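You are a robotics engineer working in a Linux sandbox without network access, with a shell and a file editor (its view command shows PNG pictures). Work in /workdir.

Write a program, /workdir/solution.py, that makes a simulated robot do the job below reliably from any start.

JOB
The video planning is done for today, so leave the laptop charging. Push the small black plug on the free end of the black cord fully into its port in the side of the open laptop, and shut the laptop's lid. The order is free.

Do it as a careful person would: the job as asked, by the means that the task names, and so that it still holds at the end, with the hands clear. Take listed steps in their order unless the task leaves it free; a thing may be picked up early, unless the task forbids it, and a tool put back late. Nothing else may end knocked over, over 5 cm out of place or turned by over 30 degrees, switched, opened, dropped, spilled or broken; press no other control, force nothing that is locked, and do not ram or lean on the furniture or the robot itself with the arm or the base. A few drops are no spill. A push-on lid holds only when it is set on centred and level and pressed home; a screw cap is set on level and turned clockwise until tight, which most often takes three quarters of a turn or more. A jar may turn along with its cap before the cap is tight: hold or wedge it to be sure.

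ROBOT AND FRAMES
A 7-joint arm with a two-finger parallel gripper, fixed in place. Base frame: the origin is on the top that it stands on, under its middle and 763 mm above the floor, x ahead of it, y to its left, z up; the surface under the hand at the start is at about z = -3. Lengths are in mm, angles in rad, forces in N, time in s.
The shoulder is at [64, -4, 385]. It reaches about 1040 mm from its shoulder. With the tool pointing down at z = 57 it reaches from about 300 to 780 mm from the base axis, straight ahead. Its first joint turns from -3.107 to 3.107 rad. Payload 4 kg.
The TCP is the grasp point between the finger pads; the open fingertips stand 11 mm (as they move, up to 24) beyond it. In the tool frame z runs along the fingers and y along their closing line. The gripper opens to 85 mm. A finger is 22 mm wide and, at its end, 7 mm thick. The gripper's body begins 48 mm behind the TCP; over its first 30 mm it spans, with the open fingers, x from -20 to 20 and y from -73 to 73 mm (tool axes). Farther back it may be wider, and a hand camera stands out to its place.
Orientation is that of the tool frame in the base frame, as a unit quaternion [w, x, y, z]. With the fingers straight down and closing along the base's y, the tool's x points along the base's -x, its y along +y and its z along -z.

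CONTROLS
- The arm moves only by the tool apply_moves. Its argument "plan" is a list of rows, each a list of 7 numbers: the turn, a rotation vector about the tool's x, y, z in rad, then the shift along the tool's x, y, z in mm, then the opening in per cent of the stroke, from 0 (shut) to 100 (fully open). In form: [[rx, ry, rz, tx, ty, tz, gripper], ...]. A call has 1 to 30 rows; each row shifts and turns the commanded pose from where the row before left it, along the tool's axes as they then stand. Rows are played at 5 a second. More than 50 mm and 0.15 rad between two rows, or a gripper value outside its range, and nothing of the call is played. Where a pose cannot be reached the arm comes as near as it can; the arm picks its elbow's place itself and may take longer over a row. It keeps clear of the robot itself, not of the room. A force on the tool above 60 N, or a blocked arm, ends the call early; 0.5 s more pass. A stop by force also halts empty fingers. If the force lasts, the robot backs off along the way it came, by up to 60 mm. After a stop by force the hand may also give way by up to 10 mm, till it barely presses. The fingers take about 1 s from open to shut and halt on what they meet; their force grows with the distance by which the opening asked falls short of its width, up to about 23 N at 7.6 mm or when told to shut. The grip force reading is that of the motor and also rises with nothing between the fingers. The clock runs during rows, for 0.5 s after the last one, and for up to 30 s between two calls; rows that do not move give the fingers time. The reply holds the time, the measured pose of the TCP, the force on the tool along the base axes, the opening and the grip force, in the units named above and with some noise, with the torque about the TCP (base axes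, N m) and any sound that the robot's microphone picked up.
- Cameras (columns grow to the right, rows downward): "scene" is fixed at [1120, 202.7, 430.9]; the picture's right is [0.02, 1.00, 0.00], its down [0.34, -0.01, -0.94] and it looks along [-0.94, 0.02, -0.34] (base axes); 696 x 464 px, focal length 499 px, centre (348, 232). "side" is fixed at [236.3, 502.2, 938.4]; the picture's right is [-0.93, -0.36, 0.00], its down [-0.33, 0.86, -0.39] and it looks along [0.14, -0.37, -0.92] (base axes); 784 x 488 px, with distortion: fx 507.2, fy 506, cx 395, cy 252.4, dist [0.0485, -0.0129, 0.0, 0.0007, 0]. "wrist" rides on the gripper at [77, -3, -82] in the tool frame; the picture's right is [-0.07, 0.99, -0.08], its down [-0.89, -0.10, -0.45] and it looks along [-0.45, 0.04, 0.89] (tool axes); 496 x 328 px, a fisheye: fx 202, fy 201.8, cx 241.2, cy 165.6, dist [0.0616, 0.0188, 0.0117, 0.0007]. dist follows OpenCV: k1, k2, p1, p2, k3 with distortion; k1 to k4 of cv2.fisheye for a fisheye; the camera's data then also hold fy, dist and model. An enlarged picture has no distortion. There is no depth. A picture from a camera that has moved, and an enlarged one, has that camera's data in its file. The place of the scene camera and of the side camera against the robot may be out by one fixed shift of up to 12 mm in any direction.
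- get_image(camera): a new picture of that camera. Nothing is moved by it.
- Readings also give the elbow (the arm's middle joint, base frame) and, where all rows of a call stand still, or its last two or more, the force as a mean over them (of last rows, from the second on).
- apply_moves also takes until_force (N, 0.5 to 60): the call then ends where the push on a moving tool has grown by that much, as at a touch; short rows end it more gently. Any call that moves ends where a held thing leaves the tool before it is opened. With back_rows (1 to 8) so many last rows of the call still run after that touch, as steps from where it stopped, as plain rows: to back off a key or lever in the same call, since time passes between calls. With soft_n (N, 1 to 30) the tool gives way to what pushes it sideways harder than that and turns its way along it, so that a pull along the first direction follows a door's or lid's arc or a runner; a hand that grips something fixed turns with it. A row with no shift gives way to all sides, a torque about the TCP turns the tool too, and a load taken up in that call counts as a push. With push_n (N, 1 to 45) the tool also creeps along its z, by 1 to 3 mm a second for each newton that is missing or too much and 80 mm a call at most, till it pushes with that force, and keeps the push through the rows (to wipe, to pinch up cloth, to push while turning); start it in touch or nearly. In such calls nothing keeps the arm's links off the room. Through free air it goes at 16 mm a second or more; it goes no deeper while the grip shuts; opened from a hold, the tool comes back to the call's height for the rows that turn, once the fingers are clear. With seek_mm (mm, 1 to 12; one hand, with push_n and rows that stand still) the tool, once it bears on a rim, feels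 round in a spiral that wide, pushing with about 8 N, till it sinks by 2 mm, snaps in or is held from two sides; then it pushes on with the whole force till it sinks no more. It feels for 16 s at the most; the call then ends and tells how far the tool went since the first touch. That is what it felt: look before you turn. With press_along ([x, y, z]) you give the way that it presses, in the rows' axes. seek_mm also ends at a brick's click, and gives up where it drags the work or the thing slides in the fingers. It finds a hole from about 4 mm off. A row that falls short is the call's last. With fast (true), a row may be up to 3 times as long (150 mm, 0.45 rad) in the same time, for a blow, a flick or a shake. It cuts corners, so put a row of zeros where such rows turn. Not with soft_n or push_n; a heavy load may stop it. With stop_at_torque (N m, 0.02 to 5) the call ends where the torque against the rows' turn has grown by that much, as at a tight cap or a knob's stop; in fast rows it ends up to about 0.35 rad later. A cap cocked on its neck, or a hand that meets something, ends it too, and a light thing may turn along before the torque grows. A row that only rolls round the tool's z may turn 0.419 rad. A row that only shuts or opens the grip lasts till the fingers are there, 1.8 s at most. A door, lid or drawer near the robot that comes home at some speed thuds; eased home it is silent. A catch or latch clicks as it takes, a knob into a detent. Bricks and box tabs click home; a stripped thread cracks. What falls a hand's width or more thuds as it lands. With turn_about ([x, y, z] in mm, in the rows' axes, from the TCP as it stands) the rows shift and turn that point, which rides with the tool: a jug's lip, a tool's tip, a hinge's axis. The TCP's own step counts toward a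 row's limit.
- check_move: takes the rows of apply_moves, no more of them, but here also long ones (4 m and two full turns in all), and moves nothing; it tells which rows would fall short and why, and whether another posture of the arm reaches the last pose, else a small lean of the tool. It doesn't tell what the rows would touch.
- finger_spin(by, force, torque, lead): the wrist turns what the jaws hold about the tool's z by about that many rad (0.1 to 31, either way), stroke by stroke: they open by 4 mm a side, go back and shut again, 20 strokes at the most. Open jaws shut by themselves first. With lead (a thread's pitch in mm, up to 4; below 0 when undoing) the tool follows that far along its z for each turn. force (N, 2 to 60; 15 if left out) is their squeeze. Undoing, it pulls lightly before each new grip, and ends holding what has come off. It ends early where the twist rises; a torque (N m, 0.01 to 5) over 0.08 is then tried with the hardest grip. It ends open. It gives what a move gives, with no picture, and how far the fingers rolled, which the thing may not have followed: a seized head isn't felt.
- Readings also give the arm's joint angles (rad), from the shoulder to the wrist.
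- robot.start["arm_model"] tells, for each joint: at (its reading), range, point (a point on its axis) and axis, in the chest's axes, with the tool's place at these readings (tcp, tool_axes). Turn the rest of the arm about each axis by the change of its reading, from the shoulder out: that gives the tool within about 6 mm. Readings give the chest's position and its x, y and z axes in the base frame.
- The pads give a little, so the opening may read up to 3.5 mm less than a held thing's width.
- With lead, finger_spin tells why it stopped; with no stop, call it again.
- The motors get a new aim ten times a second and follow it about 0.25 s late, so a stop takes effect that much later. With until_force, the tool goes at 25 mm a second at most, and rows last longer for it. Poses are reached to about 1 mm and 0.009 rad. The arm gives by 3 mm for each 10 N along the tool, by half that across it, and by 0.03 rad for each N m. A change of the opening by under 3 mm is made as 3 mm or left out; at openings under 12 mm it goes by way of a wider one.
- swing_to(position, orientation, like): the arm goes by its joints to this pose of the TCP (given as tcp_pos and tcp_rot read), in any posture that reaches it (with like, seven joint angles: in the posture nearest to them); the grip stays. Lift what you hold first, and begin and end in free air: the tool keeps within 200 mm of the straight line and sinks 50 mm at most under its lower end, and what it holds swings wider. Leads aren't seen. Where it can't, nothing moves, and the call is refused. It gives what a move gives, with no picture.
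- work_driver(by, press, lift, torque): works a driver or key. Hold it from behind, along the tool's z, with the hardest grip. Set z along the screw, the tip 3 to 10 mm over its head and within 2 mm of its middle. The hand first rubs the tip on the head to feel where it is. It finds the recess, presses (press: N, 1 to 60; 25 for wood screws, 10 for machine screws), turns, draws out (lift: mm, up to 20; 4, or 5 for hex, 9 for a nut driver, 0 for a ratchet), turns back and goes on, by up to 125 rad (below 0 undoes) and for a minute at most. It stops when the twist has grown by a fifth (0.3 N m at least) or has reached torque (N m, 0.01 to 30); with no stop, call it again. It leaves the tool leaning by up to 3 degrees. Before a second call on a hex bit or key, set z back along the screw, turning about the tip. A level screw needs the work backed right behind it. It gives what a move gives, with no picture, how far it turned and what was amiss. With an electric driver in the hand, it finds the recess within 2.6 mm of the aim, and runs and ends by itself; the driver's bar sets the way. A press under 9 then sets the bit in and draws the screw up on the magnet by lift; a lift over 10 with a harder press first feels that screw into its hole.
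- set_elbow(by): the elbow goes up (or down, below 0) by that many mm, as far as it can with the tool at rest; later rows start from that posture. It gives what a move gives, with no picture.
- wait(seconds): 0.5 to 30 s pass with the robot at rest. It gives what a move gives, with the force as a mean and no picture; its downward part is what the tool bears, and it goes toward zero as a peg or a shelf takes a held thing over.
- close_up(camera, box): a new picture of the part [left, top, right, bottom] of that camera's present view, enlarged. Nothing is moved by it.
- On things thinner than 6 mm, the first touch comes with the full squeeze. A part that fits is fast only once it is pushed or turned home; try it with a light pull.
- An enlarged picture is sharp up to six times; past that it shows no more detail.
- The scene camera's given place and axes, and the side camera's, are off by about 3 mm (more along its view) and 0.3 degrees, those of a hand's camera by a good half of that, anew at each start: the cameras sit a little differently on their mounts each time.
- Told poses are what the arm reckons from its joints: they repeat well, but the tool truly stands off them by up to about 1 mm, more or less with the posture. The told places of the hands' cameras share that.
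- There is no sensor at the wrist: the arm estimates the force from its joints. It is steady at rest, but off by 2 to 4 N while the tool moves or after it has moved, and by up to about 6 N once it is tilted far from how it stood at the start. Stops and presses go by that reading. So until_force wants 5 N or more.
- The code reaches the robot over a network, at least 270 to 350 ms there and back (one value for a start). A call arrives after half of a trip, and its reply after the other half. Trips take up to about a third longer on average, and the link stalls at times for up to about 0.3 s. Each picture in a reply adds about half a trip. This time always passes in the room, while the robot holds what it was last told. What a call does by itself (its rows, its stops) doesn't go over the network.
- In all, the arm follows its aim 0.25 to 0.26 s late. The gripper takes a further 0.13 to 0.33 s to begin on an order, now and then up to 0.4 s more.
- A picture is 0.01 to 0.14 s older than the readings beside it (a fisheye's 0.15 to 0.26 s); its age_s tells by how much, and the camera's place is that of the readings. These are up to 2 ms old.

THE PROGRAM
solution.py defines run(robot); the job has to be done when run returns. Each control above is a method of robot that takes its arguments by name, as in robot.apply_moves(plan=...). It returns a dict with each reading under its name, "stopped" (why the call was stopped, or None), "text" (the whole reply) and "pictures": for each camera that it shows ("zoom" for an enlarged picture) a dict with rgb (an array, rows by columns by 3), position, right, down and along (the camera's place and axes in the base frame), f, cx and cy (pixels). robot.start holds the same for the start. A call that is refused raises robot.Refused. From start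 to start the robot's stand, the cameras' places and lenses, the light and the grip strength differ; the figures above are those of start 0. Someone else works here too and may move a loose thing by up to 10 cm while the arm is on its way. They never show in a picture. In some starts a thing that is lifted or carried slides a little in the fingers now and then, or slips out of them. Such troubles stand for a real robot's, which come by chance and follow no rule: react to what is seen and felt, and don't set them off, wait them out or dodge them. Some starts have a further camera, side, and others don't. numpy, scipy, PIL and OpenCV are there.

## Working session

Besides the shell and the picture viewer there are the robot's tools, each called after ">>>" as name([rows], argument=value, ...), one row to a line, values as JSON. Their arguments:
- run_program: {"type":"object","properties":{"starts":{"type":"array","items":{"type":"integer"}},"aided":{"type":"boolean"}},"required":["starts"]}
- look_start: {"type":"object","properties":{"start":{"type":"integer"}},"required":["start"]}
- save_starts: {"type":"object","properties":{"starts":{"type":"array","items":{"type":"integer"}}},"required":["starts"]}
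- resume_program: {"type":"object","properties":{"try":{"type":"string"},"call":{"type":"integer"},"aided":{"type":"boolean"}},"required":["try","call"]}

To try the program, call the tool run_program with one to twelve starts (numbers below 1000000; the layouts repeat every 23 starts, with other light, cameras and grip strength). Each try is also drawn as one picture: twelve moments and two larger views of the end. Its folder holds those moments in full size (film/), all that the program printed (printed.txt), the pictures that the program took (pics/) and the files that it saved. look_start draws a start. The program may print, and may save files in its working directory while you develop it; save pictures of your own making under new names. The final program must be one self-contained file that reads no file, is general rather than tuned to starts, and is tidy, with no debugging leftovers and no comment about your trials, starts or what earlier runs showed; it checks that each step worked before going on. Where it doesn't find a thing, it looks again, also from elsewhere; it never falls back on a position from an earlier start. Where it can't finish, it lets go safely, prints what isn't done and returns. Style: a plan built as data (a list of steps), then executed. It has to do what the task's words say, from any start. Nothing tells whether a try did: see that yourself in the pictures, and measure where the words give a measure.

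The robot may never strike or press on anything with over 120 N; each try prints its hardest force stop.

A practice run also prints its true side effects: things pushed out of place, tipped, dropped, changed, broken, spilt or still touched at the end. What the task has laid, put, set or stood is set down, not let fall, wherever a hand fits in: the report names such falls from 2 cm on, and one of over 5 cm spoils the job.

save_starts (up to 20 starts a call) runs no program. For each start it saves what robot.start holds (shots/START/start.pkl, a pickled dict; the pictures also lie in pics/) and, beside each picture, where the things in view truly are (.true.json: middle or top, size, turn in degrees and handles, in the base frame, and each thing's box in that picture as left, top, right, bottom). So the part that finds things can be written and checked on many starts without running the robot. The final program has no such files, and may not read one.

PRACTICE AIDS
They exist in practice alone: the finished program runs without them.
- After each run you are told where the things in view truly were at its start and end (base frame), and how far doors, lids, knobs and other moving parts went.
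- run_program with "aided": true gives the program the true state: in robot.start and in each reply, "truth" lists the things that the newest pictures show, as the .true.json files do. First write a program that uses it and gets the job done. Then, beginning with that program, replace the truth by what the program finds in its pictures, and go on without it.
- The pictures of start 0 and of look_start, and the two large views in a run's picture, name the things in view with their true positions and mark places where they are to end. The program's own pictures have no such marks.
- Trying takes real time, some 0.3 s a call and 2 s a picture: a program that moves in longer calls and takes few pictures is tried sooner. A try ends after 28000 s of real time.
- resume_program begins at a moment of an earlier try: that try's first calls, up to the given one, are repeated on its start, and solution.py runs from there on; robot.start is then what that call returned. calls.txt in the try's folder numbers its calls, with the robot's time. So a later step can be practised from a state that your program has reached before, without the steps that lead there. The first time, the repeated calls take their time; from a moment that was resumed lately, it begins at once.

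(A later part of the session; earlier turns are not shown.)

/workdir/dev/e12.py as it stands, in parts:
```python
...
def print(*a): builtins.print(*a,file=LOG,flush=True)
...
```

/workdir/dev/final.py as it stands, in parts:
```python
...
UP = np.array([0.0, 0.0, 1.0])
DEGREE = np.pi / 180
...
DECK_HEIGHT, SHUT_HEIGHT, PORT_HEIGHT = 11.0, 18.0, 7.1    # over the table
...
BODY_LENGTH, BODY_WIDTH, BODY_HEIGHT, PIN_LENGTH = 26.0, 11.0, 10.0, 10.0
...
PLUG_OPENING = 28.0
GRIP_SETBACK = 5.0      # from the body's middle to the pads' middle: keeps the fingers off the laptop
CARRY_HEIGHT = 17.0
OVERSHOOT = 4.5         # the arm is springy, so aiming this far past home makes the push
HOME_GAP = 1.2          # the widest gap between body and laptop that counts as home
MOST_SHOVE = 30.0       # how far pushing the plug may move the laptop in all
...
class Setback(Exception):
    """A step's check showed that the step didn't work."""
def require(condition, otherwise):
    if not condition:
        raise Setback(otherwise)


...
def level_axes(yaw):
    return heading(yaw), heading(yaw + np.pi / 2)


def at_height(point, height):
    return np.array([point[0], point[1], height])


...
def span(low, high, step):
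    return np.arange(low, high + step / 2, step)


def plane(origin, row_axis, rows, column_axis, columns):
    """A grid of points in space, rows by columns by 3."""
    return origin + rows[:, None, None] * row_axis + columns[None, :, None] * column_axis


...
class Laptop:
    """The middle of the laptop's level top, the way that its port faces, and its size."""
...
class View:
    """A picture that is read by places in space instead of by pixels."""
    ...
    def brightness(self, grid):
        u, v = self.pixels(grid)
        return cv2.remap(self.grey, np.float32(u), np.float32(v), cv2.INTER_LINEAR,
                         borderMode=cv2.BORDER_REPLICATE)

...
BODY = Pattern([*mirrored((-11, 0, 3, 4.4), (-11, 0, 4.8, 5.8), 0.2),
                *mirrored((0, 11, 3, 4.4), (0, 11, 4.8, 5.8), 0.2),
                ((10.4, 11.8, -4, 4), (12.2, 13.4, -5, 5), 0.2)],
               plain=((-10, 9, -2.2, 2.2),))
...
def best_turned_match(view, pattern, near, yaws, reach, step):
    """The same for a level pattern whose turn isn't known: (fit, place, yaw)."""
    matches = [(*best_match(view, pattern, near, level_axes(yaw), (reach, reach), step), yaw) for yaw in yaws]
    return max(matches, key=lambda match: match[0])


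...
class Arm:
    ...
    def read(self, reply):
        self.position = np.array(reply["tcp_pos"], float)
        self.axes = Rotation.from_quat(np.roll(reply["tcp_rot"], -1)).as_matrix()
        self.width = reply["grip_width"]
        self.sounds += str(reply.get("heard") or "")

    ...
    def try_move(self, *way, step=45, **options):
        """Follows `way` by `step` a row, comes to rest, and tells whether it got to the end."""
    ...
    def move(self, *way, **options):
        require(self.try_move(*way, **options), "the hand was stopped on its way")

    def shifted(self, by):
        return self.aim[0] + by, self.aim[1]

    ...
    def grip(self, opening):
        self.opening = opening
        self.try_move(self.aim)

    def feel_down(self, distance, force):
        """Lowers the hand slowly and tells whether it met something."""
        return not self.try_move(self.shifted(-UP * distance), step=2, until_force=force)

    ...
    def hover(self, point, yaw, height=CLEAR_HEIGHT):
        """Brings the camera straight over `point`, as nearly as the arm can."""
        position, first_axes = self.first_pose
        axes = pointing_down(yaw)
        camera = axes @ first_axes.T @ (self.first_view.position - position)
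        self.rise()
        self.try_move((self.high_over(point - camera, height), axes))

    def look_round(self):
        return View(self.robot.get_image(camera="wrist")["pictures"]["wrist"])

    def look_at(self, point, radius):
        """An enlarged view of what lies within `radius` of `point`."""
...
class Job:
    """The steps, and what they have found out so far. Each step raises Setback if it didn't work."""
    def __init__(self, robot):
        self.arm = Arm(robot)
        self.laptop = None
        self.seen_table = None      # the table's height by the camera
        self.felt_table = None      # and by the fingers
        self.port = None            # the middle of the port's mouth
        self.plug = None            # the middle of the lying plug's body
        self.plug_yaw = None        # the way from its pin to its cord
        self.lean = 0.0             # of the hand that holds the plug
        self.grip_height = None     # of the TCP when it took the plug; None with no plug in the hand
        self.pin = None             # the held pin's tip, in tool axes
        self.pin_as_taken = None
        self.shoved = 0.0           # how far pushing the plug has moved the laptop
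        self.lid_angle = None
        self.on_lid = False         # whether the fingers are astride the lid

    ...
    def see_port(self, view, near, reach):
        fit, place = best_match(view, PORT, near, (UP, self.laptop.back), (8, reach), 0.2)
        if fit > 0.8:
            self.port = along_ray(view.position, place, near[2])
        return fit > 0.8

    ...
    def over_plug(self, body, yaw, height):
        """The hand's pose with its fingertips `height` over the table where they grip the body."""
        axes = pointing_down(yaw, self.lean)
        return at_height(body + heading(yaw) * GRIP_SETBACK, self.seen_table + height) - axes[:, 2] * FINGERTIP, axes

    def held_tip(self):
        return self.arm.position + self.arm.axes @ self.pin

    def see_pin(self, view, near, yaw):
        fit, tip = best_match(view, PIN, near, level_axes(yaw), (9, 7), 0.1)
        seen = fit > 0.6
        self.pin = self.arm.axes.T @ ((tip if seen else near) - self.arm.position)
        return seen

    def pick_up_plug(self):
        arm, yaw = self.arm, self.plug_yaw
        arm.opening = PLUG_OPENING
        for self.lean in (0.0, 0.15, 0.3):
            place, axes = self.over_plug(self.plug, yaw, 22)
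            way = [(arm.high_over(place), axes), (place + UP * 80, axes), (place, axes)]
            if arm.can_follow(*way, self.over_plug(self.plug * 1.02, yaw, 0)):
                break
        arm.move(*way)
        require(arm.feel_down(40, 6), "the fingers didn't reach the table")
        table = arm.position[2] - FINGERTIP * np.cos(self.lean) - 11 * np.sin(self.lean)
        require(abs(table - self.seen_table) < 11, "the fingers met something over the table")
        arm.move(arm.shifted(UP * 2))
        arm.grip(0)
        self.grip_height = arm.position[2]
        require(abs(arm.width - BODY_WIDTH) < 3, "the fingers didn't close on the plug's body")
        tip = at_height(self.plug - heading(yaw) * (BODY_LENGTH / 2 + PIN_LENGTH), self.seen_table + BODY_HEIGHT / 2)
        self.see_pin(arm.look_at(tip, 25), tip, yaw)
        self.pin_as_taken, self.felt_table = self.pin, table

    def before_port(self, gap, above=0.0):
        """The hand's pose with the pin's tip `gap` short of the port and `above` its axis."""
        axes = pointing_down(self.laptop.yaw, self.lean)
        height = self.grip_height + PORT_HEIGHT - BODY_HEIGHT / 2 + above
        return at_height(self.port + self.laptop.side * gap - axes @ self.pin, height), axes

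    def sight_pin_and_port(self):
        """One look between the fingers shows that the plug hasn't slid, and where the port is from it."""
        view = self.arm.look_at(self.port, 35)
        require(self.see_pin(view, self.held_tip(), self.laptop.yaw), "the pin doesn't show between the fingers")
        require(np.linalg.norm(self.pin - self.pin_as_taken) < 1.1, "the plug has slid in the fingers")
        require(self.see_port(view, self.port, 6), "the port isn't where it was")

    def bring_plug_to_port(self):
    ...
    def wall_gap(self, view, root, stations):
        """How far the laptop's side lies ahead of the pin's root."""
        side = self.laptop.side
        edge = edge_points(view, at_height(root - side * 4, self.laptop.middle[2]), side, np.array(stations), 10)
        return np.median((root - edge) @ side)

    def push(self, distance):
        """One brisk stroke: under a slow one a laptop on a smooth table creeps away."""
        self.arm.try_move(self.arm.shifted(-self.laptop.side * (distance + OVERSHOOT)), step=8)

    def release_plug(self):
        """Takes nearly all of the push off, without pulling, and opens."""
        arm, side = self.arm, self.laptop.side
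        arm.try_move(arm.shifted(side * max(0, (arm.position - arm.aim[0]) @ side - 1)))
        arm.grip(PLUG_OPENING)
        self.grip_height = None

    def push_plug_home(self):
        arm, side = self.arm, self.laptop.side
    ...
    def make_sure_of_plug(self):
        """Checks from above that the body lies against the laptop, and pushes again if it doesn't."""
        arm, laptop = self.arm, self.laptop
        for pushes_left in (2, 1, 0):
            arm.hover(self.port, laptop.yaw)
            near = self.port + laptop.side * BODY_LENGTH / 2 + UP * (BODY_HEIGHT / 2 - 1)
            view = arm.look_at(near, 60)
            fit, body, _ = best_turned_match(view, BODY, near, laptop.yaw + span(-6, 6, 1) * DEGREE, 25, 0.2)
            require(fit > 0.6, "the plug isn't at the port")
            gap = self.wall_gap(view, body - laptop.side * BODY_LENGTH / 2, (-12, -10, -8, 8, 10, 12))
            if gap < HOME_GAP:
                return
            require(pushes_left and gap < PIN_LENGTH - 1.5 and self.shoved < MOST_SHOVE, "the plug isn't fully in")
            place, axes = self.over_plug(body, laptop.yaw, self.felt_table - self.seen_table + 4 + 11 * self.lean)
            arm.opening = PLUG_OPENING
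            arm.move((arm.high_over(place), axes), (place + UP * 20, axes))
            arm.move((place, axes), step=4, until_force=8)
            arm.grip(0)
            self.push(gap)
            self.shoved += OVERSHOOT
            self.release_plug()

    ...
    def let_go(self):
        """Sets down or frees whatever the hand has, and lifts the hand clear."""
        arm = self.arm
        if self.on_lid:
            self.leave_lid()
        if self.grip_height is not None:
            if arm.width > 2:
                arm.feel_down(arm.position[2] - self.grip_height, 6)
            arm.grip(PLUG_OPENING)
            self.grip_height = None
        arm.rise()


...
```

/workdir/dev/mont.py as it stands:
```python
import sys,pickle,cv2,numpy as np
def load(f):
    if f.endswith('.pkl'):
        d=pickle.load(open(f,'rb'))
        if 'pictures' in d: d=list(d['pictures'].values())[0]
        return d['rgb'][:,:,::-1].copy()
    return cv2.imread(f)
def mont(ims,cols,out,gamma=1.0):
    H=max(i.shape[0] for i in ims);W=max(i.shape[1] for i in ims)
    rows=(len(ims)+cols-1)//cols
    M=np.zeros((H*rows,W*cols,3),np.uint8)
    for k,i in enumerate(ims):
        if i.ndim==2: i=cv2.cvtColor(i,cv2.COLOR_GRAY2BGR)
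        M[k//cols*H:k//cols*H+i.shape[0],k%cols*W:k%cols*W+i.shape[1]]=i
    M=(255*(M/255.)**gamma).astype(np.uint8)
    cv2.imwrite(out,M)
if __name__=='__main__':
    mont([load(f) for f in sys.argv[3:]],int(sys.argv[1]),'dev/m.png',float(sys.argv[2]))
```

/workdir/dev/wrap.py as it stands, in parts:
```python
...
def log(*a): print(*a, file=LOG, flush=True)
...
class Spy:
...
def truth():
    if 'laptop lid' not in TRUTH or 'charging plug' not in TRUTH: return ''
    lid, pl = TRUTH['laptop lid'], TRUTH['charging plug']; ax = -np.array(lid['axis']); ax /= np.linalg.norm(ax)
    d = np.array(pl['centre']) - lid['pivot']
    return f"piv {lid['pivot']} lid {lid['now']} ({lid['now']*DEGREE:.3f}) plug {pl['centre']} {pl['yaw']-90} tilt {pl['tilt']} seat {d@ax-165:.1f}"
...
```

```bash
cd /workdir && python3 dev/mont.py 3 0.6 runs/020_start0/v11.pkl runs/020_start0/v12.pkl runs/020_start0/v19.pkl runs/020_start1/v11.pkl runs/020_start1/v12.pkl runs/020_start1/v18.pkl; grep -h -B1 wall_gap runs/020_start*/log.txt
```

```text
      mv [503.7, 339.8, 25.4] F [6.4, 1.2, -2.9] w 11.2 snap 
    wall_gap v11 0.200 
--
    best_turned_match BODY v12 0.962 [496.83 343.23  10.96] 0.015 [0.79 0.41 0.  ]
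    wall_gap v12 1.600 
--
    best_turned_match BODY v13 0.967 [496.22 343.42  10.96] 0.032 [0.18 0.61 0.  ]
    wall_gap v13 0.800 
--
    best_turned_match BODY v19 0.960 [496.43 343.22  10.96] 0.015 [0.39 0.41 0.  ]
    wall_gap v19 1.000 
--
      mv [545.1, 248.2, 17.4] F [6.6, 0.5, -3.1] w 10.8 snap 
    wall_gap v11 0.200 
--
    best_turned_match BODY v12 0.983 [540.41 250.51   2.81] -0.126 [-0.22 -0.17  0.  ]
    wall_gap v12 0.400 
--
    best_turned_match BODY v18 0.977 [542.49 251.04   2.81] -0.112 [1.86 0.4  0.  ]
    wall_gap v18 0.600 
--
      mv [480.7, 319.5, 21.4] F [4.9, -0.3, -1.4] w 10.8 snap 
    wall_gap v11 -0.700 
--
    best_turned_match BODY v12 0.977 [477.99 323.     5.2 ] 0.001 [0.6 0.  0. ]
    wall_gap v12 0.600 
--
    best_turned_match BODY v18 0.977 [477.99 323.2    5.2 ] 0.001 [0.6 0.2 0. ]
    wall_gap v18 0.800 
```

View /workdir/dev/m.png

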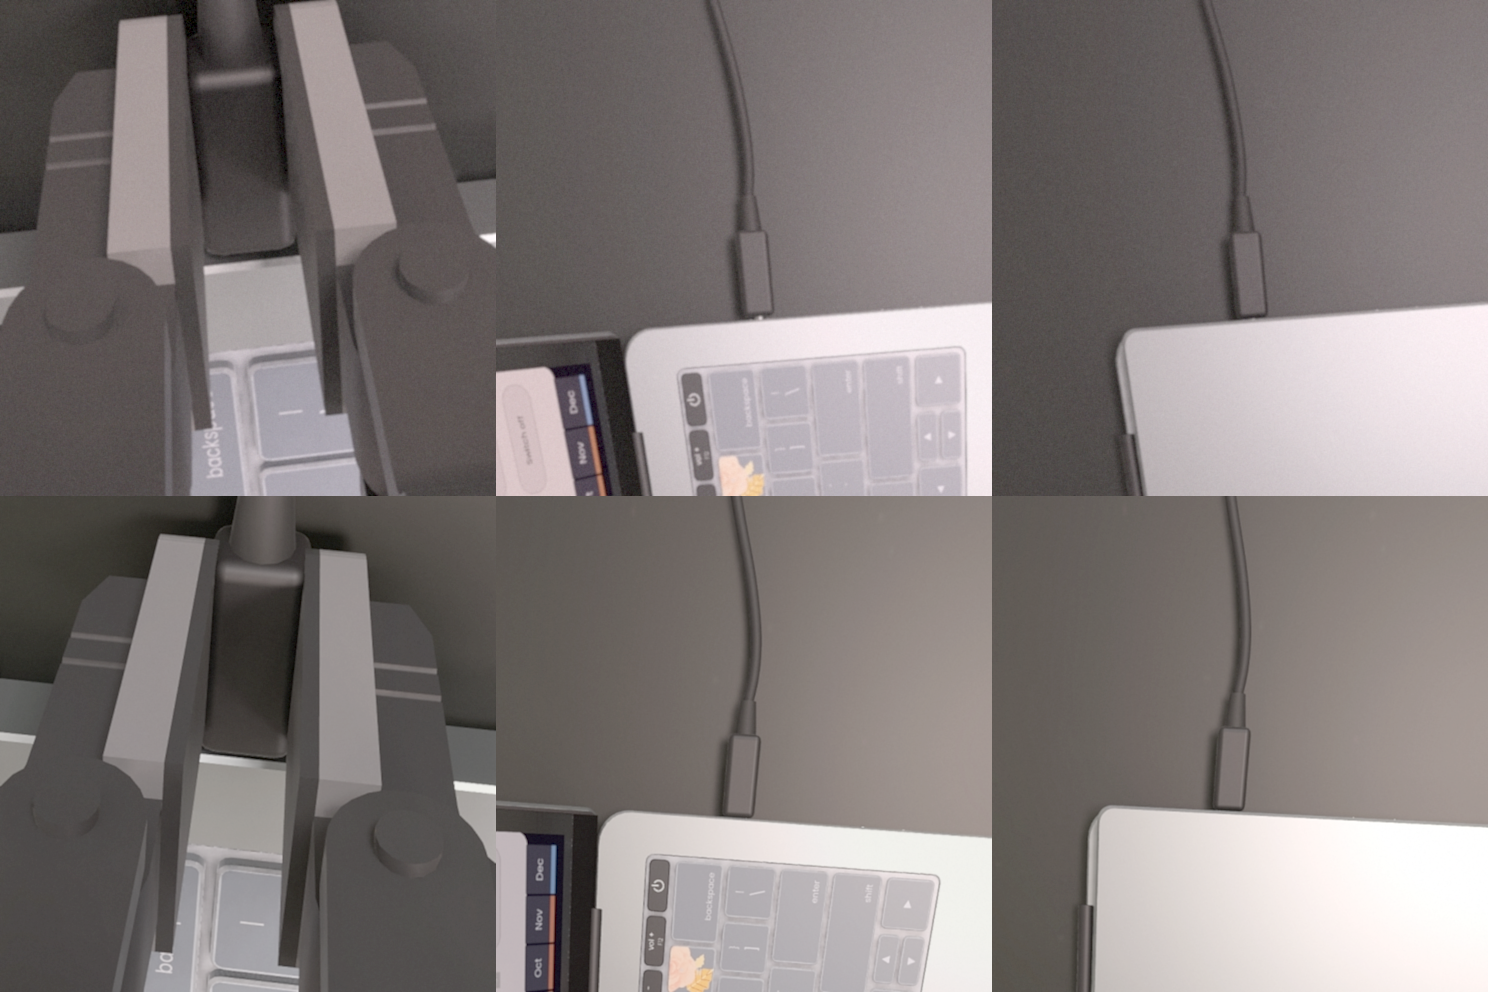

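```bash
cd /workdir && cat > dev/t7.py <<'E'
import sys,pickle; sys.path.insert(0,'dev')
from final import *
import mont
ims=[]
for f,c,yaw in [('020_start0/v12',(496.83,343.23,10.96),0.032),('020_start0/v13',(496.83,343.23,10.96),0.032),('020_start0/v19',(496.83,343.23,10.96),0.032),
  ('020_start1/v12',(540.41,250.51,2.81),-0.126),('020_start1/v18',(542.49,251.04,2.81),-0.112),('020_start3/v12',(477.99,323,5.2),0),('020_start3/v18',(477.99,323,5.2),0)]:
    d=pickle.load(open('runs/'+f+'.pkl','rb')); v=View(d['pictures']['zoom'])
    a,b=level_axes(yaw)
    g=v.brightness(plane(np.array(c),a,span(-18,18,0.05),b,span(-7,7,0.05)))
    im=cv2.cvtColor(np.uint8(np.clip(g*2,0,255)),cv2.COLOR_GRAY2BGR)
    for k in range(-18,19): cv2.line(im,(0,int((k+18)*20)),(25 if abs(k)==13 else 8,int((k+18)*20)),(0,0,255),1)
    ims.append(im)
mont.mont(ims,7,'dev/m.png')
E
python3 dev/t7.py; cat runs/020_start0/printed.txt; ls runs/020_start0/pics | head -5; cat runs/020_start0/calls.txt | sed -n 20,36p | cut -c1-300
```

```text
The plug is home and the lid is shut.
000_scene.json
000_scene.png
000_side.json
000_side.png
000_wrist.json
20 32.3 s apply_moves
21 34.2 s apply_moves
22 34.5 s close_up
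23 36.1 s apply_moves
24 37.9 s apply_moves
25 38.2 s close_up
26 40.4 s apply_moves
27 40.8 s close_up
28 42.1 s apply_moves
29 43.8 s apply_moves
30 44.1 s close_up
31 45.5 s apply_moves
32 47.4 s apply_moves
33 49.7 s apply_moves
34 51.3 s apply_moves
35 51.7 s close_up
36 54.8 s apply_moves
```

View /workdir/dev/m.png

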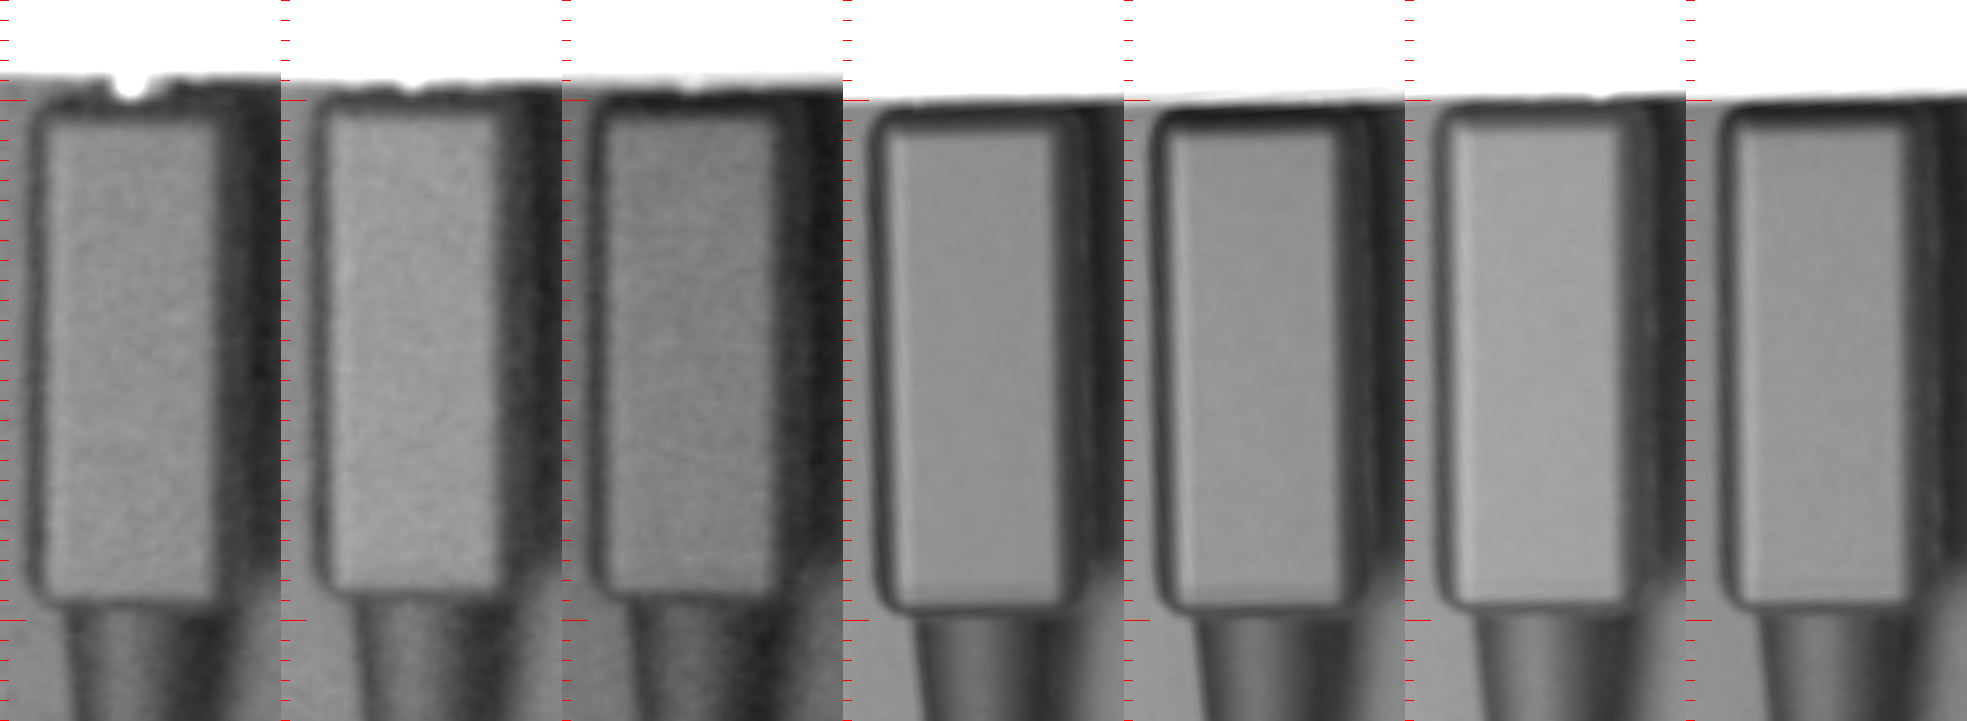

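```bash
cd /workdir && cat > dev/e20.py <<'E'

def run(robot):
    robot = Spy(robot)
    job = Job(robot); arm = job.arm
    arm.opening = 0
    yaw = 1.84*DEGREE
    job.laptop = Laptop(np.array([329.23,382.6,10.86]) - level_axes(yaw)[1]*(210.6/2-2), yaw, 305.0, 210.6)
    laptop = job.laptop; side = laptop.side
    job.port = np.array([483.53,342.42,6.96])
    p0 = arm.position.copy(); ax = arm.axes.copy()
    arm.aim = (p0 - side*4.0, ax)
    def top():
        arm.hover(job.port, yaw)
        near = job.port + side*13 + UP*4
        view = arm.look_at(near, 60)
        fit, body, _ = best_turned_match(view, BODY, near, yaw + span(-6, 6, 1)*DEGREE, 25, 0.2)
        job.wall_gap(view, body - side*13, (-12,-10,-8,8,10,12))
        log(truth())
    for k in range(5):
        arm.look_at(job.port, 25); log(k, truth())
        arm.try_move(arm.shifted(-side*2), step=8)
    arm.look_at(job.port, 25); log(truth())
    job.release_plug()
    arm.look_at(job.port, 25); log(truth())
    top()
E
cat dev/final.py dev/wrap.py dev/e20.py > solution.py
```

```text
(no output)
```

>>> resume_program(try="020_start0", call=29, aided=true)

```text
start 0: the program ran to its end; ended at 61 s after 18 calls; force stops 0; side effects: none; picture: runs/021_start0/film.png
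truly, at the start (base frame, mm): charging plug middle [601.0, 286.0, 2.0], turned 122.0 degrees; laptop lid middle [328.0, 447.0, 88.0], turned to 127.4 degrees (shut 0.0, open 127.0); sealed resin bottle middle [435.0, 6.0, 72.0], turned 69.0 degrees; sealed hardener bottle middle [578.0, 50.0, 72.0], turned 12.0 degrees; usb stick middle [599.0, 200.0, 1.0], turned 26.0 degrees; trackpad middle [336.0, 217.0, 7.0], slid to -0.0 (shut 0.0, open 1.0)
truly, at the end (base frame, mm): charging plug middle [489.0, 338.0, 4.0], turned 92.0 degrees; laptop lid middle [321.0, 446.0, 88.0], turned to 127.4 degrees (shut 0.0, open 127.0); left bracket key middle [415.0, 329.0, 8.0], slid to -0.0 (shut 0.0, open 1.0); minus key middle [405.0, 347.0, 8.0], slid to -0.0 (shut 0.0, open 1.0); equals key middle [424.0, 348.0, 8.0], slid to -0.0 (shut 0.0, open 1.0); p key middle [396.0, 328.0, 8.0], slid to -0.0 (shut 0.0, open 1.0); right bracket key middle [434.0, 330.0, 8.0], slid to -0.0 (shut 0.0, open 1.0); volume down key middle [414.0, 362.0, 8.0], slid to -0.0 (shut 0.0, open 1.0); zero key middle [386.0, 347.0, 8.0], slid to -0.0 (shut 0.0, open 1.0); quote key middle [420.0, 311.0, 8.0], slid to -0.0 (shut 0.0, open 1.0); semicolon key middle [401.0, 310.0, 8.0], slid to -0.0 (shut 0.0, open 1.0); mute key middle [395.0, 361.0, 8.0], slid to -0.0 (shut 0.0, open 1.0); volume up key middle [433.0, 362.0, 8.0], slid to -0.0 (shut 0.0, open 1.0); o key middle [377.0, 328.0, 8.0], slid to -0.0 (shut 0.0, open 1.0); backspace key middle [448.0, 349.0, 8.0], slid to -0.0 (shut 0.0, open 1.0); l key middle [383.0, 310.0, 8.0], slid to -0.0 (shut 0.0, open 1.0)
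truly, parts that move: laptop lid turns from 0 (shut) to 127 (open) degrees: 127.4 at the start, 127.4 to 127.4 on the way, 127.4 at the end; trackpad slides from 0 (shut) to 1 (open) mm: -0 at the start, -0 to -0 on the way, -0 at the end; delete key slides from 0 (shut) to 1 (open) mm: -0 at the start, -0 to -0 on the way, -0 at the end; right alt key slides from 0 (shut) to 1 (open) mm: -0 at the start, -0 to -0 on the way, -0 at the end; left arrow key slides from 0 (shut) to 1 (open) mm: -0 at the start, -0 to -0 on the way, -0 at the end; full stop key slides from 0 (shut) to 1 (open) mm: -0 at the start, -0 to -0 on the way, -0 at the end; comma key slides from 0 (shut) to 1 (open) mm: -0 at the start, -0 to -0 on the way, -0 at the end; slash key slides from 0 (shut) to 1 (open) mm: -0 at the start, -0 to -0 on the way, -0 at the end
```

```bash
cd /workdir && cat runs/021_start0/log.txt | cut -c1-200; python3 dev/mont.py 3 0.6 runs/021_start0/v2.pkl runs/021_start0/v7.pkl runs/021_start0/v9.pkl
```

```text
0 piv [330.0, 379.0, 8.0] lid 127.4 (2.224) plug [497.0, 340.0, 4.0] 2.0 tilt 89 seat 0.3
      mv [502.6, 339.5, 25.5] F [8.1, 1.8, -3.5] w 11.2  
1 piv [330.0, 379.0, 8.0] lid 127.4 (2.224) plug [497.0, 340.0, 4.0] 2.0 tilt 89 seat 0.3
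      mv [502.3, 339.2, 25.5] F [10.5, 1.9, -4.5] w 11.2  
2 piv [330.0, 379.0, 8.0] lid 127.4 (2.224) plug [496.0, 339.0, 4.0] 2.0 tilt 89 seat -0.3
      mv [500.2, 338.3, 25.5] F [10.4, 1.4, -4.3] w 11.2  
3 piv [328.0, 379.0, 8.0] lid 127.4 (2.224) plug [494.0, 338.0, 4.0] 2.0 tilt 89 seat -0.3
      mv [498.6, 338.1, 25.5] F [11.0, 0.4, -4.8] w 11.2  
4 piv [326.0, 378.0, 8.0] lid 127.4 (2.224) plug [493.0, 338.0, 4.0] 2.0 tilt 89 seat 0.7
      mv [495.7, 337.9, 25.4] F [9.0, -0.2, -3.8] w 11.2  
piv [323.0, 378.0, 8.0] lid 127.4 (2.224) plug [490.0, 338.0, 4.0] 2.0 tilt 89 seat 0.7
      mv [496.0, 338.0, 25.1] F [3.3, -1.8, -1.2] w 11.2  
      mv [494.7, 339.2, 25.2] F [1.1, -0.9, -0.5] w 28.1  
piv [323.0, 378.0, 8.0] lid 127.4 (2.224) plug [489.0, 338.0, 4.0] 2.0 tilt 90 seat -0.3
      mv [497.8, 340.7, 290.3] F [-0.3, 1.0, 0.0] w 28.1  
      mv [410.3, 336.8, 291.7] F [0.4, -0.7, -0.8] w 28.1  
    best_turned_match BODY v9 0.964 [489.14 341.73  10.96] 0.015 [-7.38 -1.11  0.  ]
    wall_gap v9 0.400 
piv [323.0, 378.0, 8.0] lid 127.4 (2.224) plug [489.0, 338.0, 4.0] 2.0 tilt 90 seat -0.3
```

View /workdir/dev/m.png

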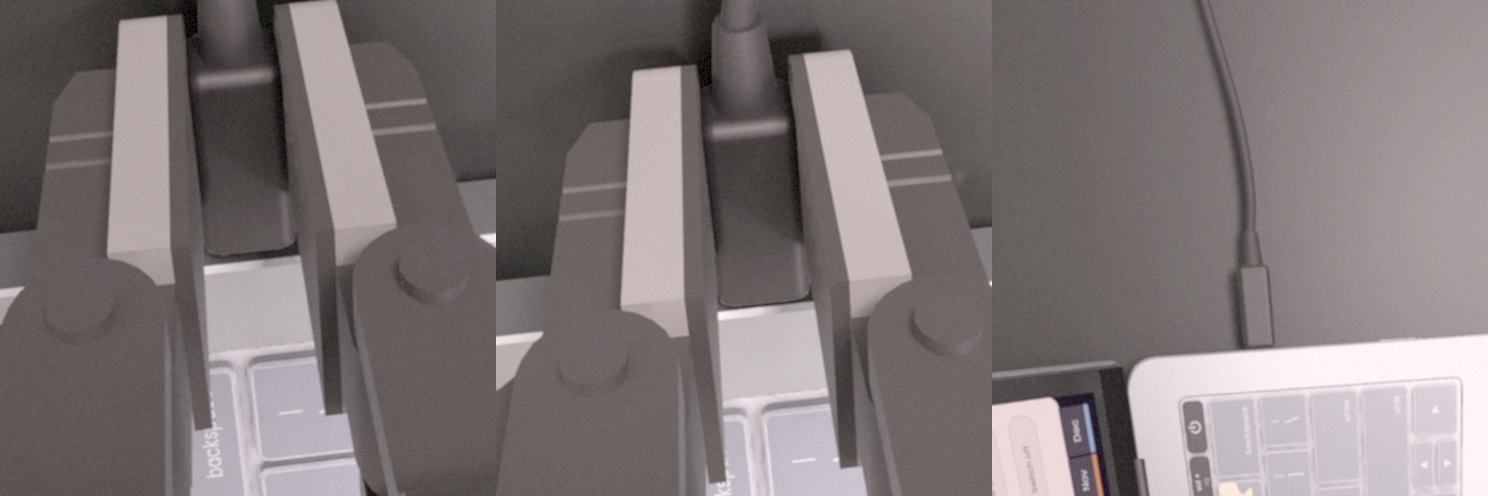

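```bash
cd /workdir && python3 - <<'E'
s=open('dev/final.py').read()
def rep(a,b,n=1):
    global s
    assert s.count(a)==n,(a,s.count(a))
    s=s.replace(a,b)
rep("OVERSHOOT = 4.5 ","OVERSHOOT = 8.0 ")
rep("HOME_GAP = 1.2 ","HOME_GAP = 1.1 ")
rep("""        self.grip_height = None     # of the TCP when it took the plug; None with no plug in the hand
""","""        self.holds_plug = False
        self.taken_at = None        # the hand's pose when it took the plug
""")
rep("""        self.grip_height = arm.position[2]
""","""        self.holds_plug, self.taken_at = True, (arm.position, axes)
""")
rep("height = self.grip_height + PORT_HEIGHT","height = self.taken_at[0][2] + PORT_HEIGHT")
rep('''        """One look between the fingers shows that the plug hasn't slid, and where the port is from it."""
        view = self.arm.look_at(self.port, 35)
        require(self.see_pin(view, self.held_tip(), self.laptop.yaw), "the pin doesn't show between the fingers")
        require(np.linalg.norm(self.pin - self.pin_as_taken) < 1.1, "the plug has slid in the fingers")
        require(self.see_port(view, self.port, 6), "the port isn't where it was")
''','''        """One look between the fingers shows where the port is from the pin, and that the plug hasn't slid."""
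        arm = self.arm
        view = arm.look_at(self.port, 35)
        if not self.see_port(view, self.port, 6):
            place, axes = self.taken_at
            height = place[2] + CARRY_HEIGHT
            arm.move((at_height(arm.aim[0], height), arm.aim[1]), (at_height(place, height), axes), step=20)
            raise Setback("the port isn't where it was")
        require(self.see_pin(view, self.held_tip(), self.laptop.yaw), "the pin doesn't show between the fingers")
        require(np.linalg.norm(self.pin - self.pin_as_taken) < 1.1, "the plug has slid in the fingers")
''')
rep("(distance + OVERSHOOT)), step=8)","(distance + OVERSHOOT)), step=10)")
rep("""        arm.grip(PLUG_OPENING)
        self.grip_height = None

    def push_plug_home""","""        arm.grip(PLUG_OPENING)
        self.holds_plug = False

    def push_plug_home""")
rep("""            place, axes = self.over_plug(body, laptop.yaw, self.felt_table - self.seen_table + 4 + 11 * self.lean)
            arm.opening = PLUG_OPENING
""","""            self.port = at_height(body - laptop.side * (BODY_LENGTH / 2 + gap), self.port[2])
            place, axes = self.before_port(gap - PIN_LENGTH + REGRIP_SETBACK)
            arm.opening = PLUG_OPENING
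""")
rep("""CARRY_HEIGHT = 17.0
""","""REGRIP_SETBACK = 3.0    # so much farther back for a second push
CARRY_HEIGHT = 17.0
""")
rep("""        if self.grip_height is not None:
            if arm.width > 2:
                arm.feel_down(arm.position[2] - self.grip_height, 6)
            arm.grip(PLUG_OPENING)
            self.grip_height = None
""","""        if self.holds_plug:
            if arm.width > 2:
                arm.feel_down(arm.position[2] - self.taken_at[0][2], 6)
            arm.grip(PLUG_OPENING)
            self.holds_plug = False
""")
open('dev/final.py','w').write(s)
E
grep -n grip_height dev/final.py; cat dev/final.py dev/wrap.py > solution.py
cat > dev/sum.sh <<'E'
#!/bin/bash
# compact summary of dev logs
for d in "$@"; do echo "== $d: $(cat $d/printed.txt | tr '\n' '|')"
python3 - "$d" <<'P'
import sys,re
out=[]
for l in open(sys.argv[1]+'/log.txt'):
    w=l.split()
    if not w: continue
    if w[0] in('spot_deck','fit_deck'): out.append(f"{w[0][:3]} {float(w[2]):.2f}")
    elif w[0]=='spot_lid': out.append(f"lid {float(w[2]):.2f}@{w[3]}")
    elif w[0] in('best_match','best_turned_match'): out.append(f"{w[1]} {float(w[3]):.2f}")
    elif w[0]=='wall_gap': out.append(f"GAP {float(w[2]):.1f}")
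    elif w[0]=='SETBACK': out.append('!!'+l.strip())
    elif w[0]=='mv':
        for k in('snap','pop','click','thud'):
            if k in l: out.append('<'+k+(' F'+l.split('F [')[1].split(',')[0] if k=='snap' else '')+'>')
    elif w[0]=='END': out.append('\n   '+l.strip())
print('   '+' '.join(out))
P
done
E
chmod +x dev/sum.sh; dev/sum.sh runs/020_*
```

```text
== runs/020_start0: The plug is home and the lid is shut.|
   spo 0.99 fit 1.00 PORT 0.95 PLUG 0.79 PLUG 0.96 PIN 0.73 PIN 0.96 PORT 0.97 PIN 0.97 PORT 0.93 <snap F6.4> GAP 0.2 BODY 0.96 GAP 1.6 BODY 0.97 GAP 0.8 spo 1.00 fit 1.00 lid 0.76@2.234 <click> BODY 0.96 GAP 1.0 
   END 127.3 piv [330.0, 379.0, 8.0] lid -0.0 (-0.000) plug [497.0, 340.0, 3.0] 2.0 tilt 91 seat 0.3
== runs/020_start1: The plug is home and the lid is shut.|
   spo 0.92 fit 1.00 PORT 0.97 PLUG 0.95 PLUG 0.96 PIN 0.96 PIN 0.97 PORT 0.98 PIN 0.96 PORT 0.98 <snap F6.6> GAP 0.2 BODY 0.98 GAP 0.4 spo 0.92 fit 1.00 lid 0.83@2.251 <click> BODY 0.98 GAP 0.6 
   END 117.3 piv [387.0, 310.0, 2.0] lid -0.0 (-0.000) plug [546.0, 249.0, -3.0] -6.0 tilt 90 seat -0.7
== runs/020_start3: The plug is home and the lid is shut.|
   spo 0.99 fit 1.00 PORT 0.96 PLUG 0.95 PLUG 0.96 PIN 0.96 PIN 0.97 PORT 0.96 PIN 0.98 PORT 0.93 <snap F4.9> GAP -0.7 BODY 0.98 GAP 0.6 spo 1.00 fit 1.00 lid 0.80@2.238 <click> BODY 0.98 GAP 0.8 
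   END 120.2 piv [313.0, 362.0, 4.0] lid -0.0 (-0.000) plug [479.0, 320.0, 0.0] 1.0 tilt 90 seat -0.3
```

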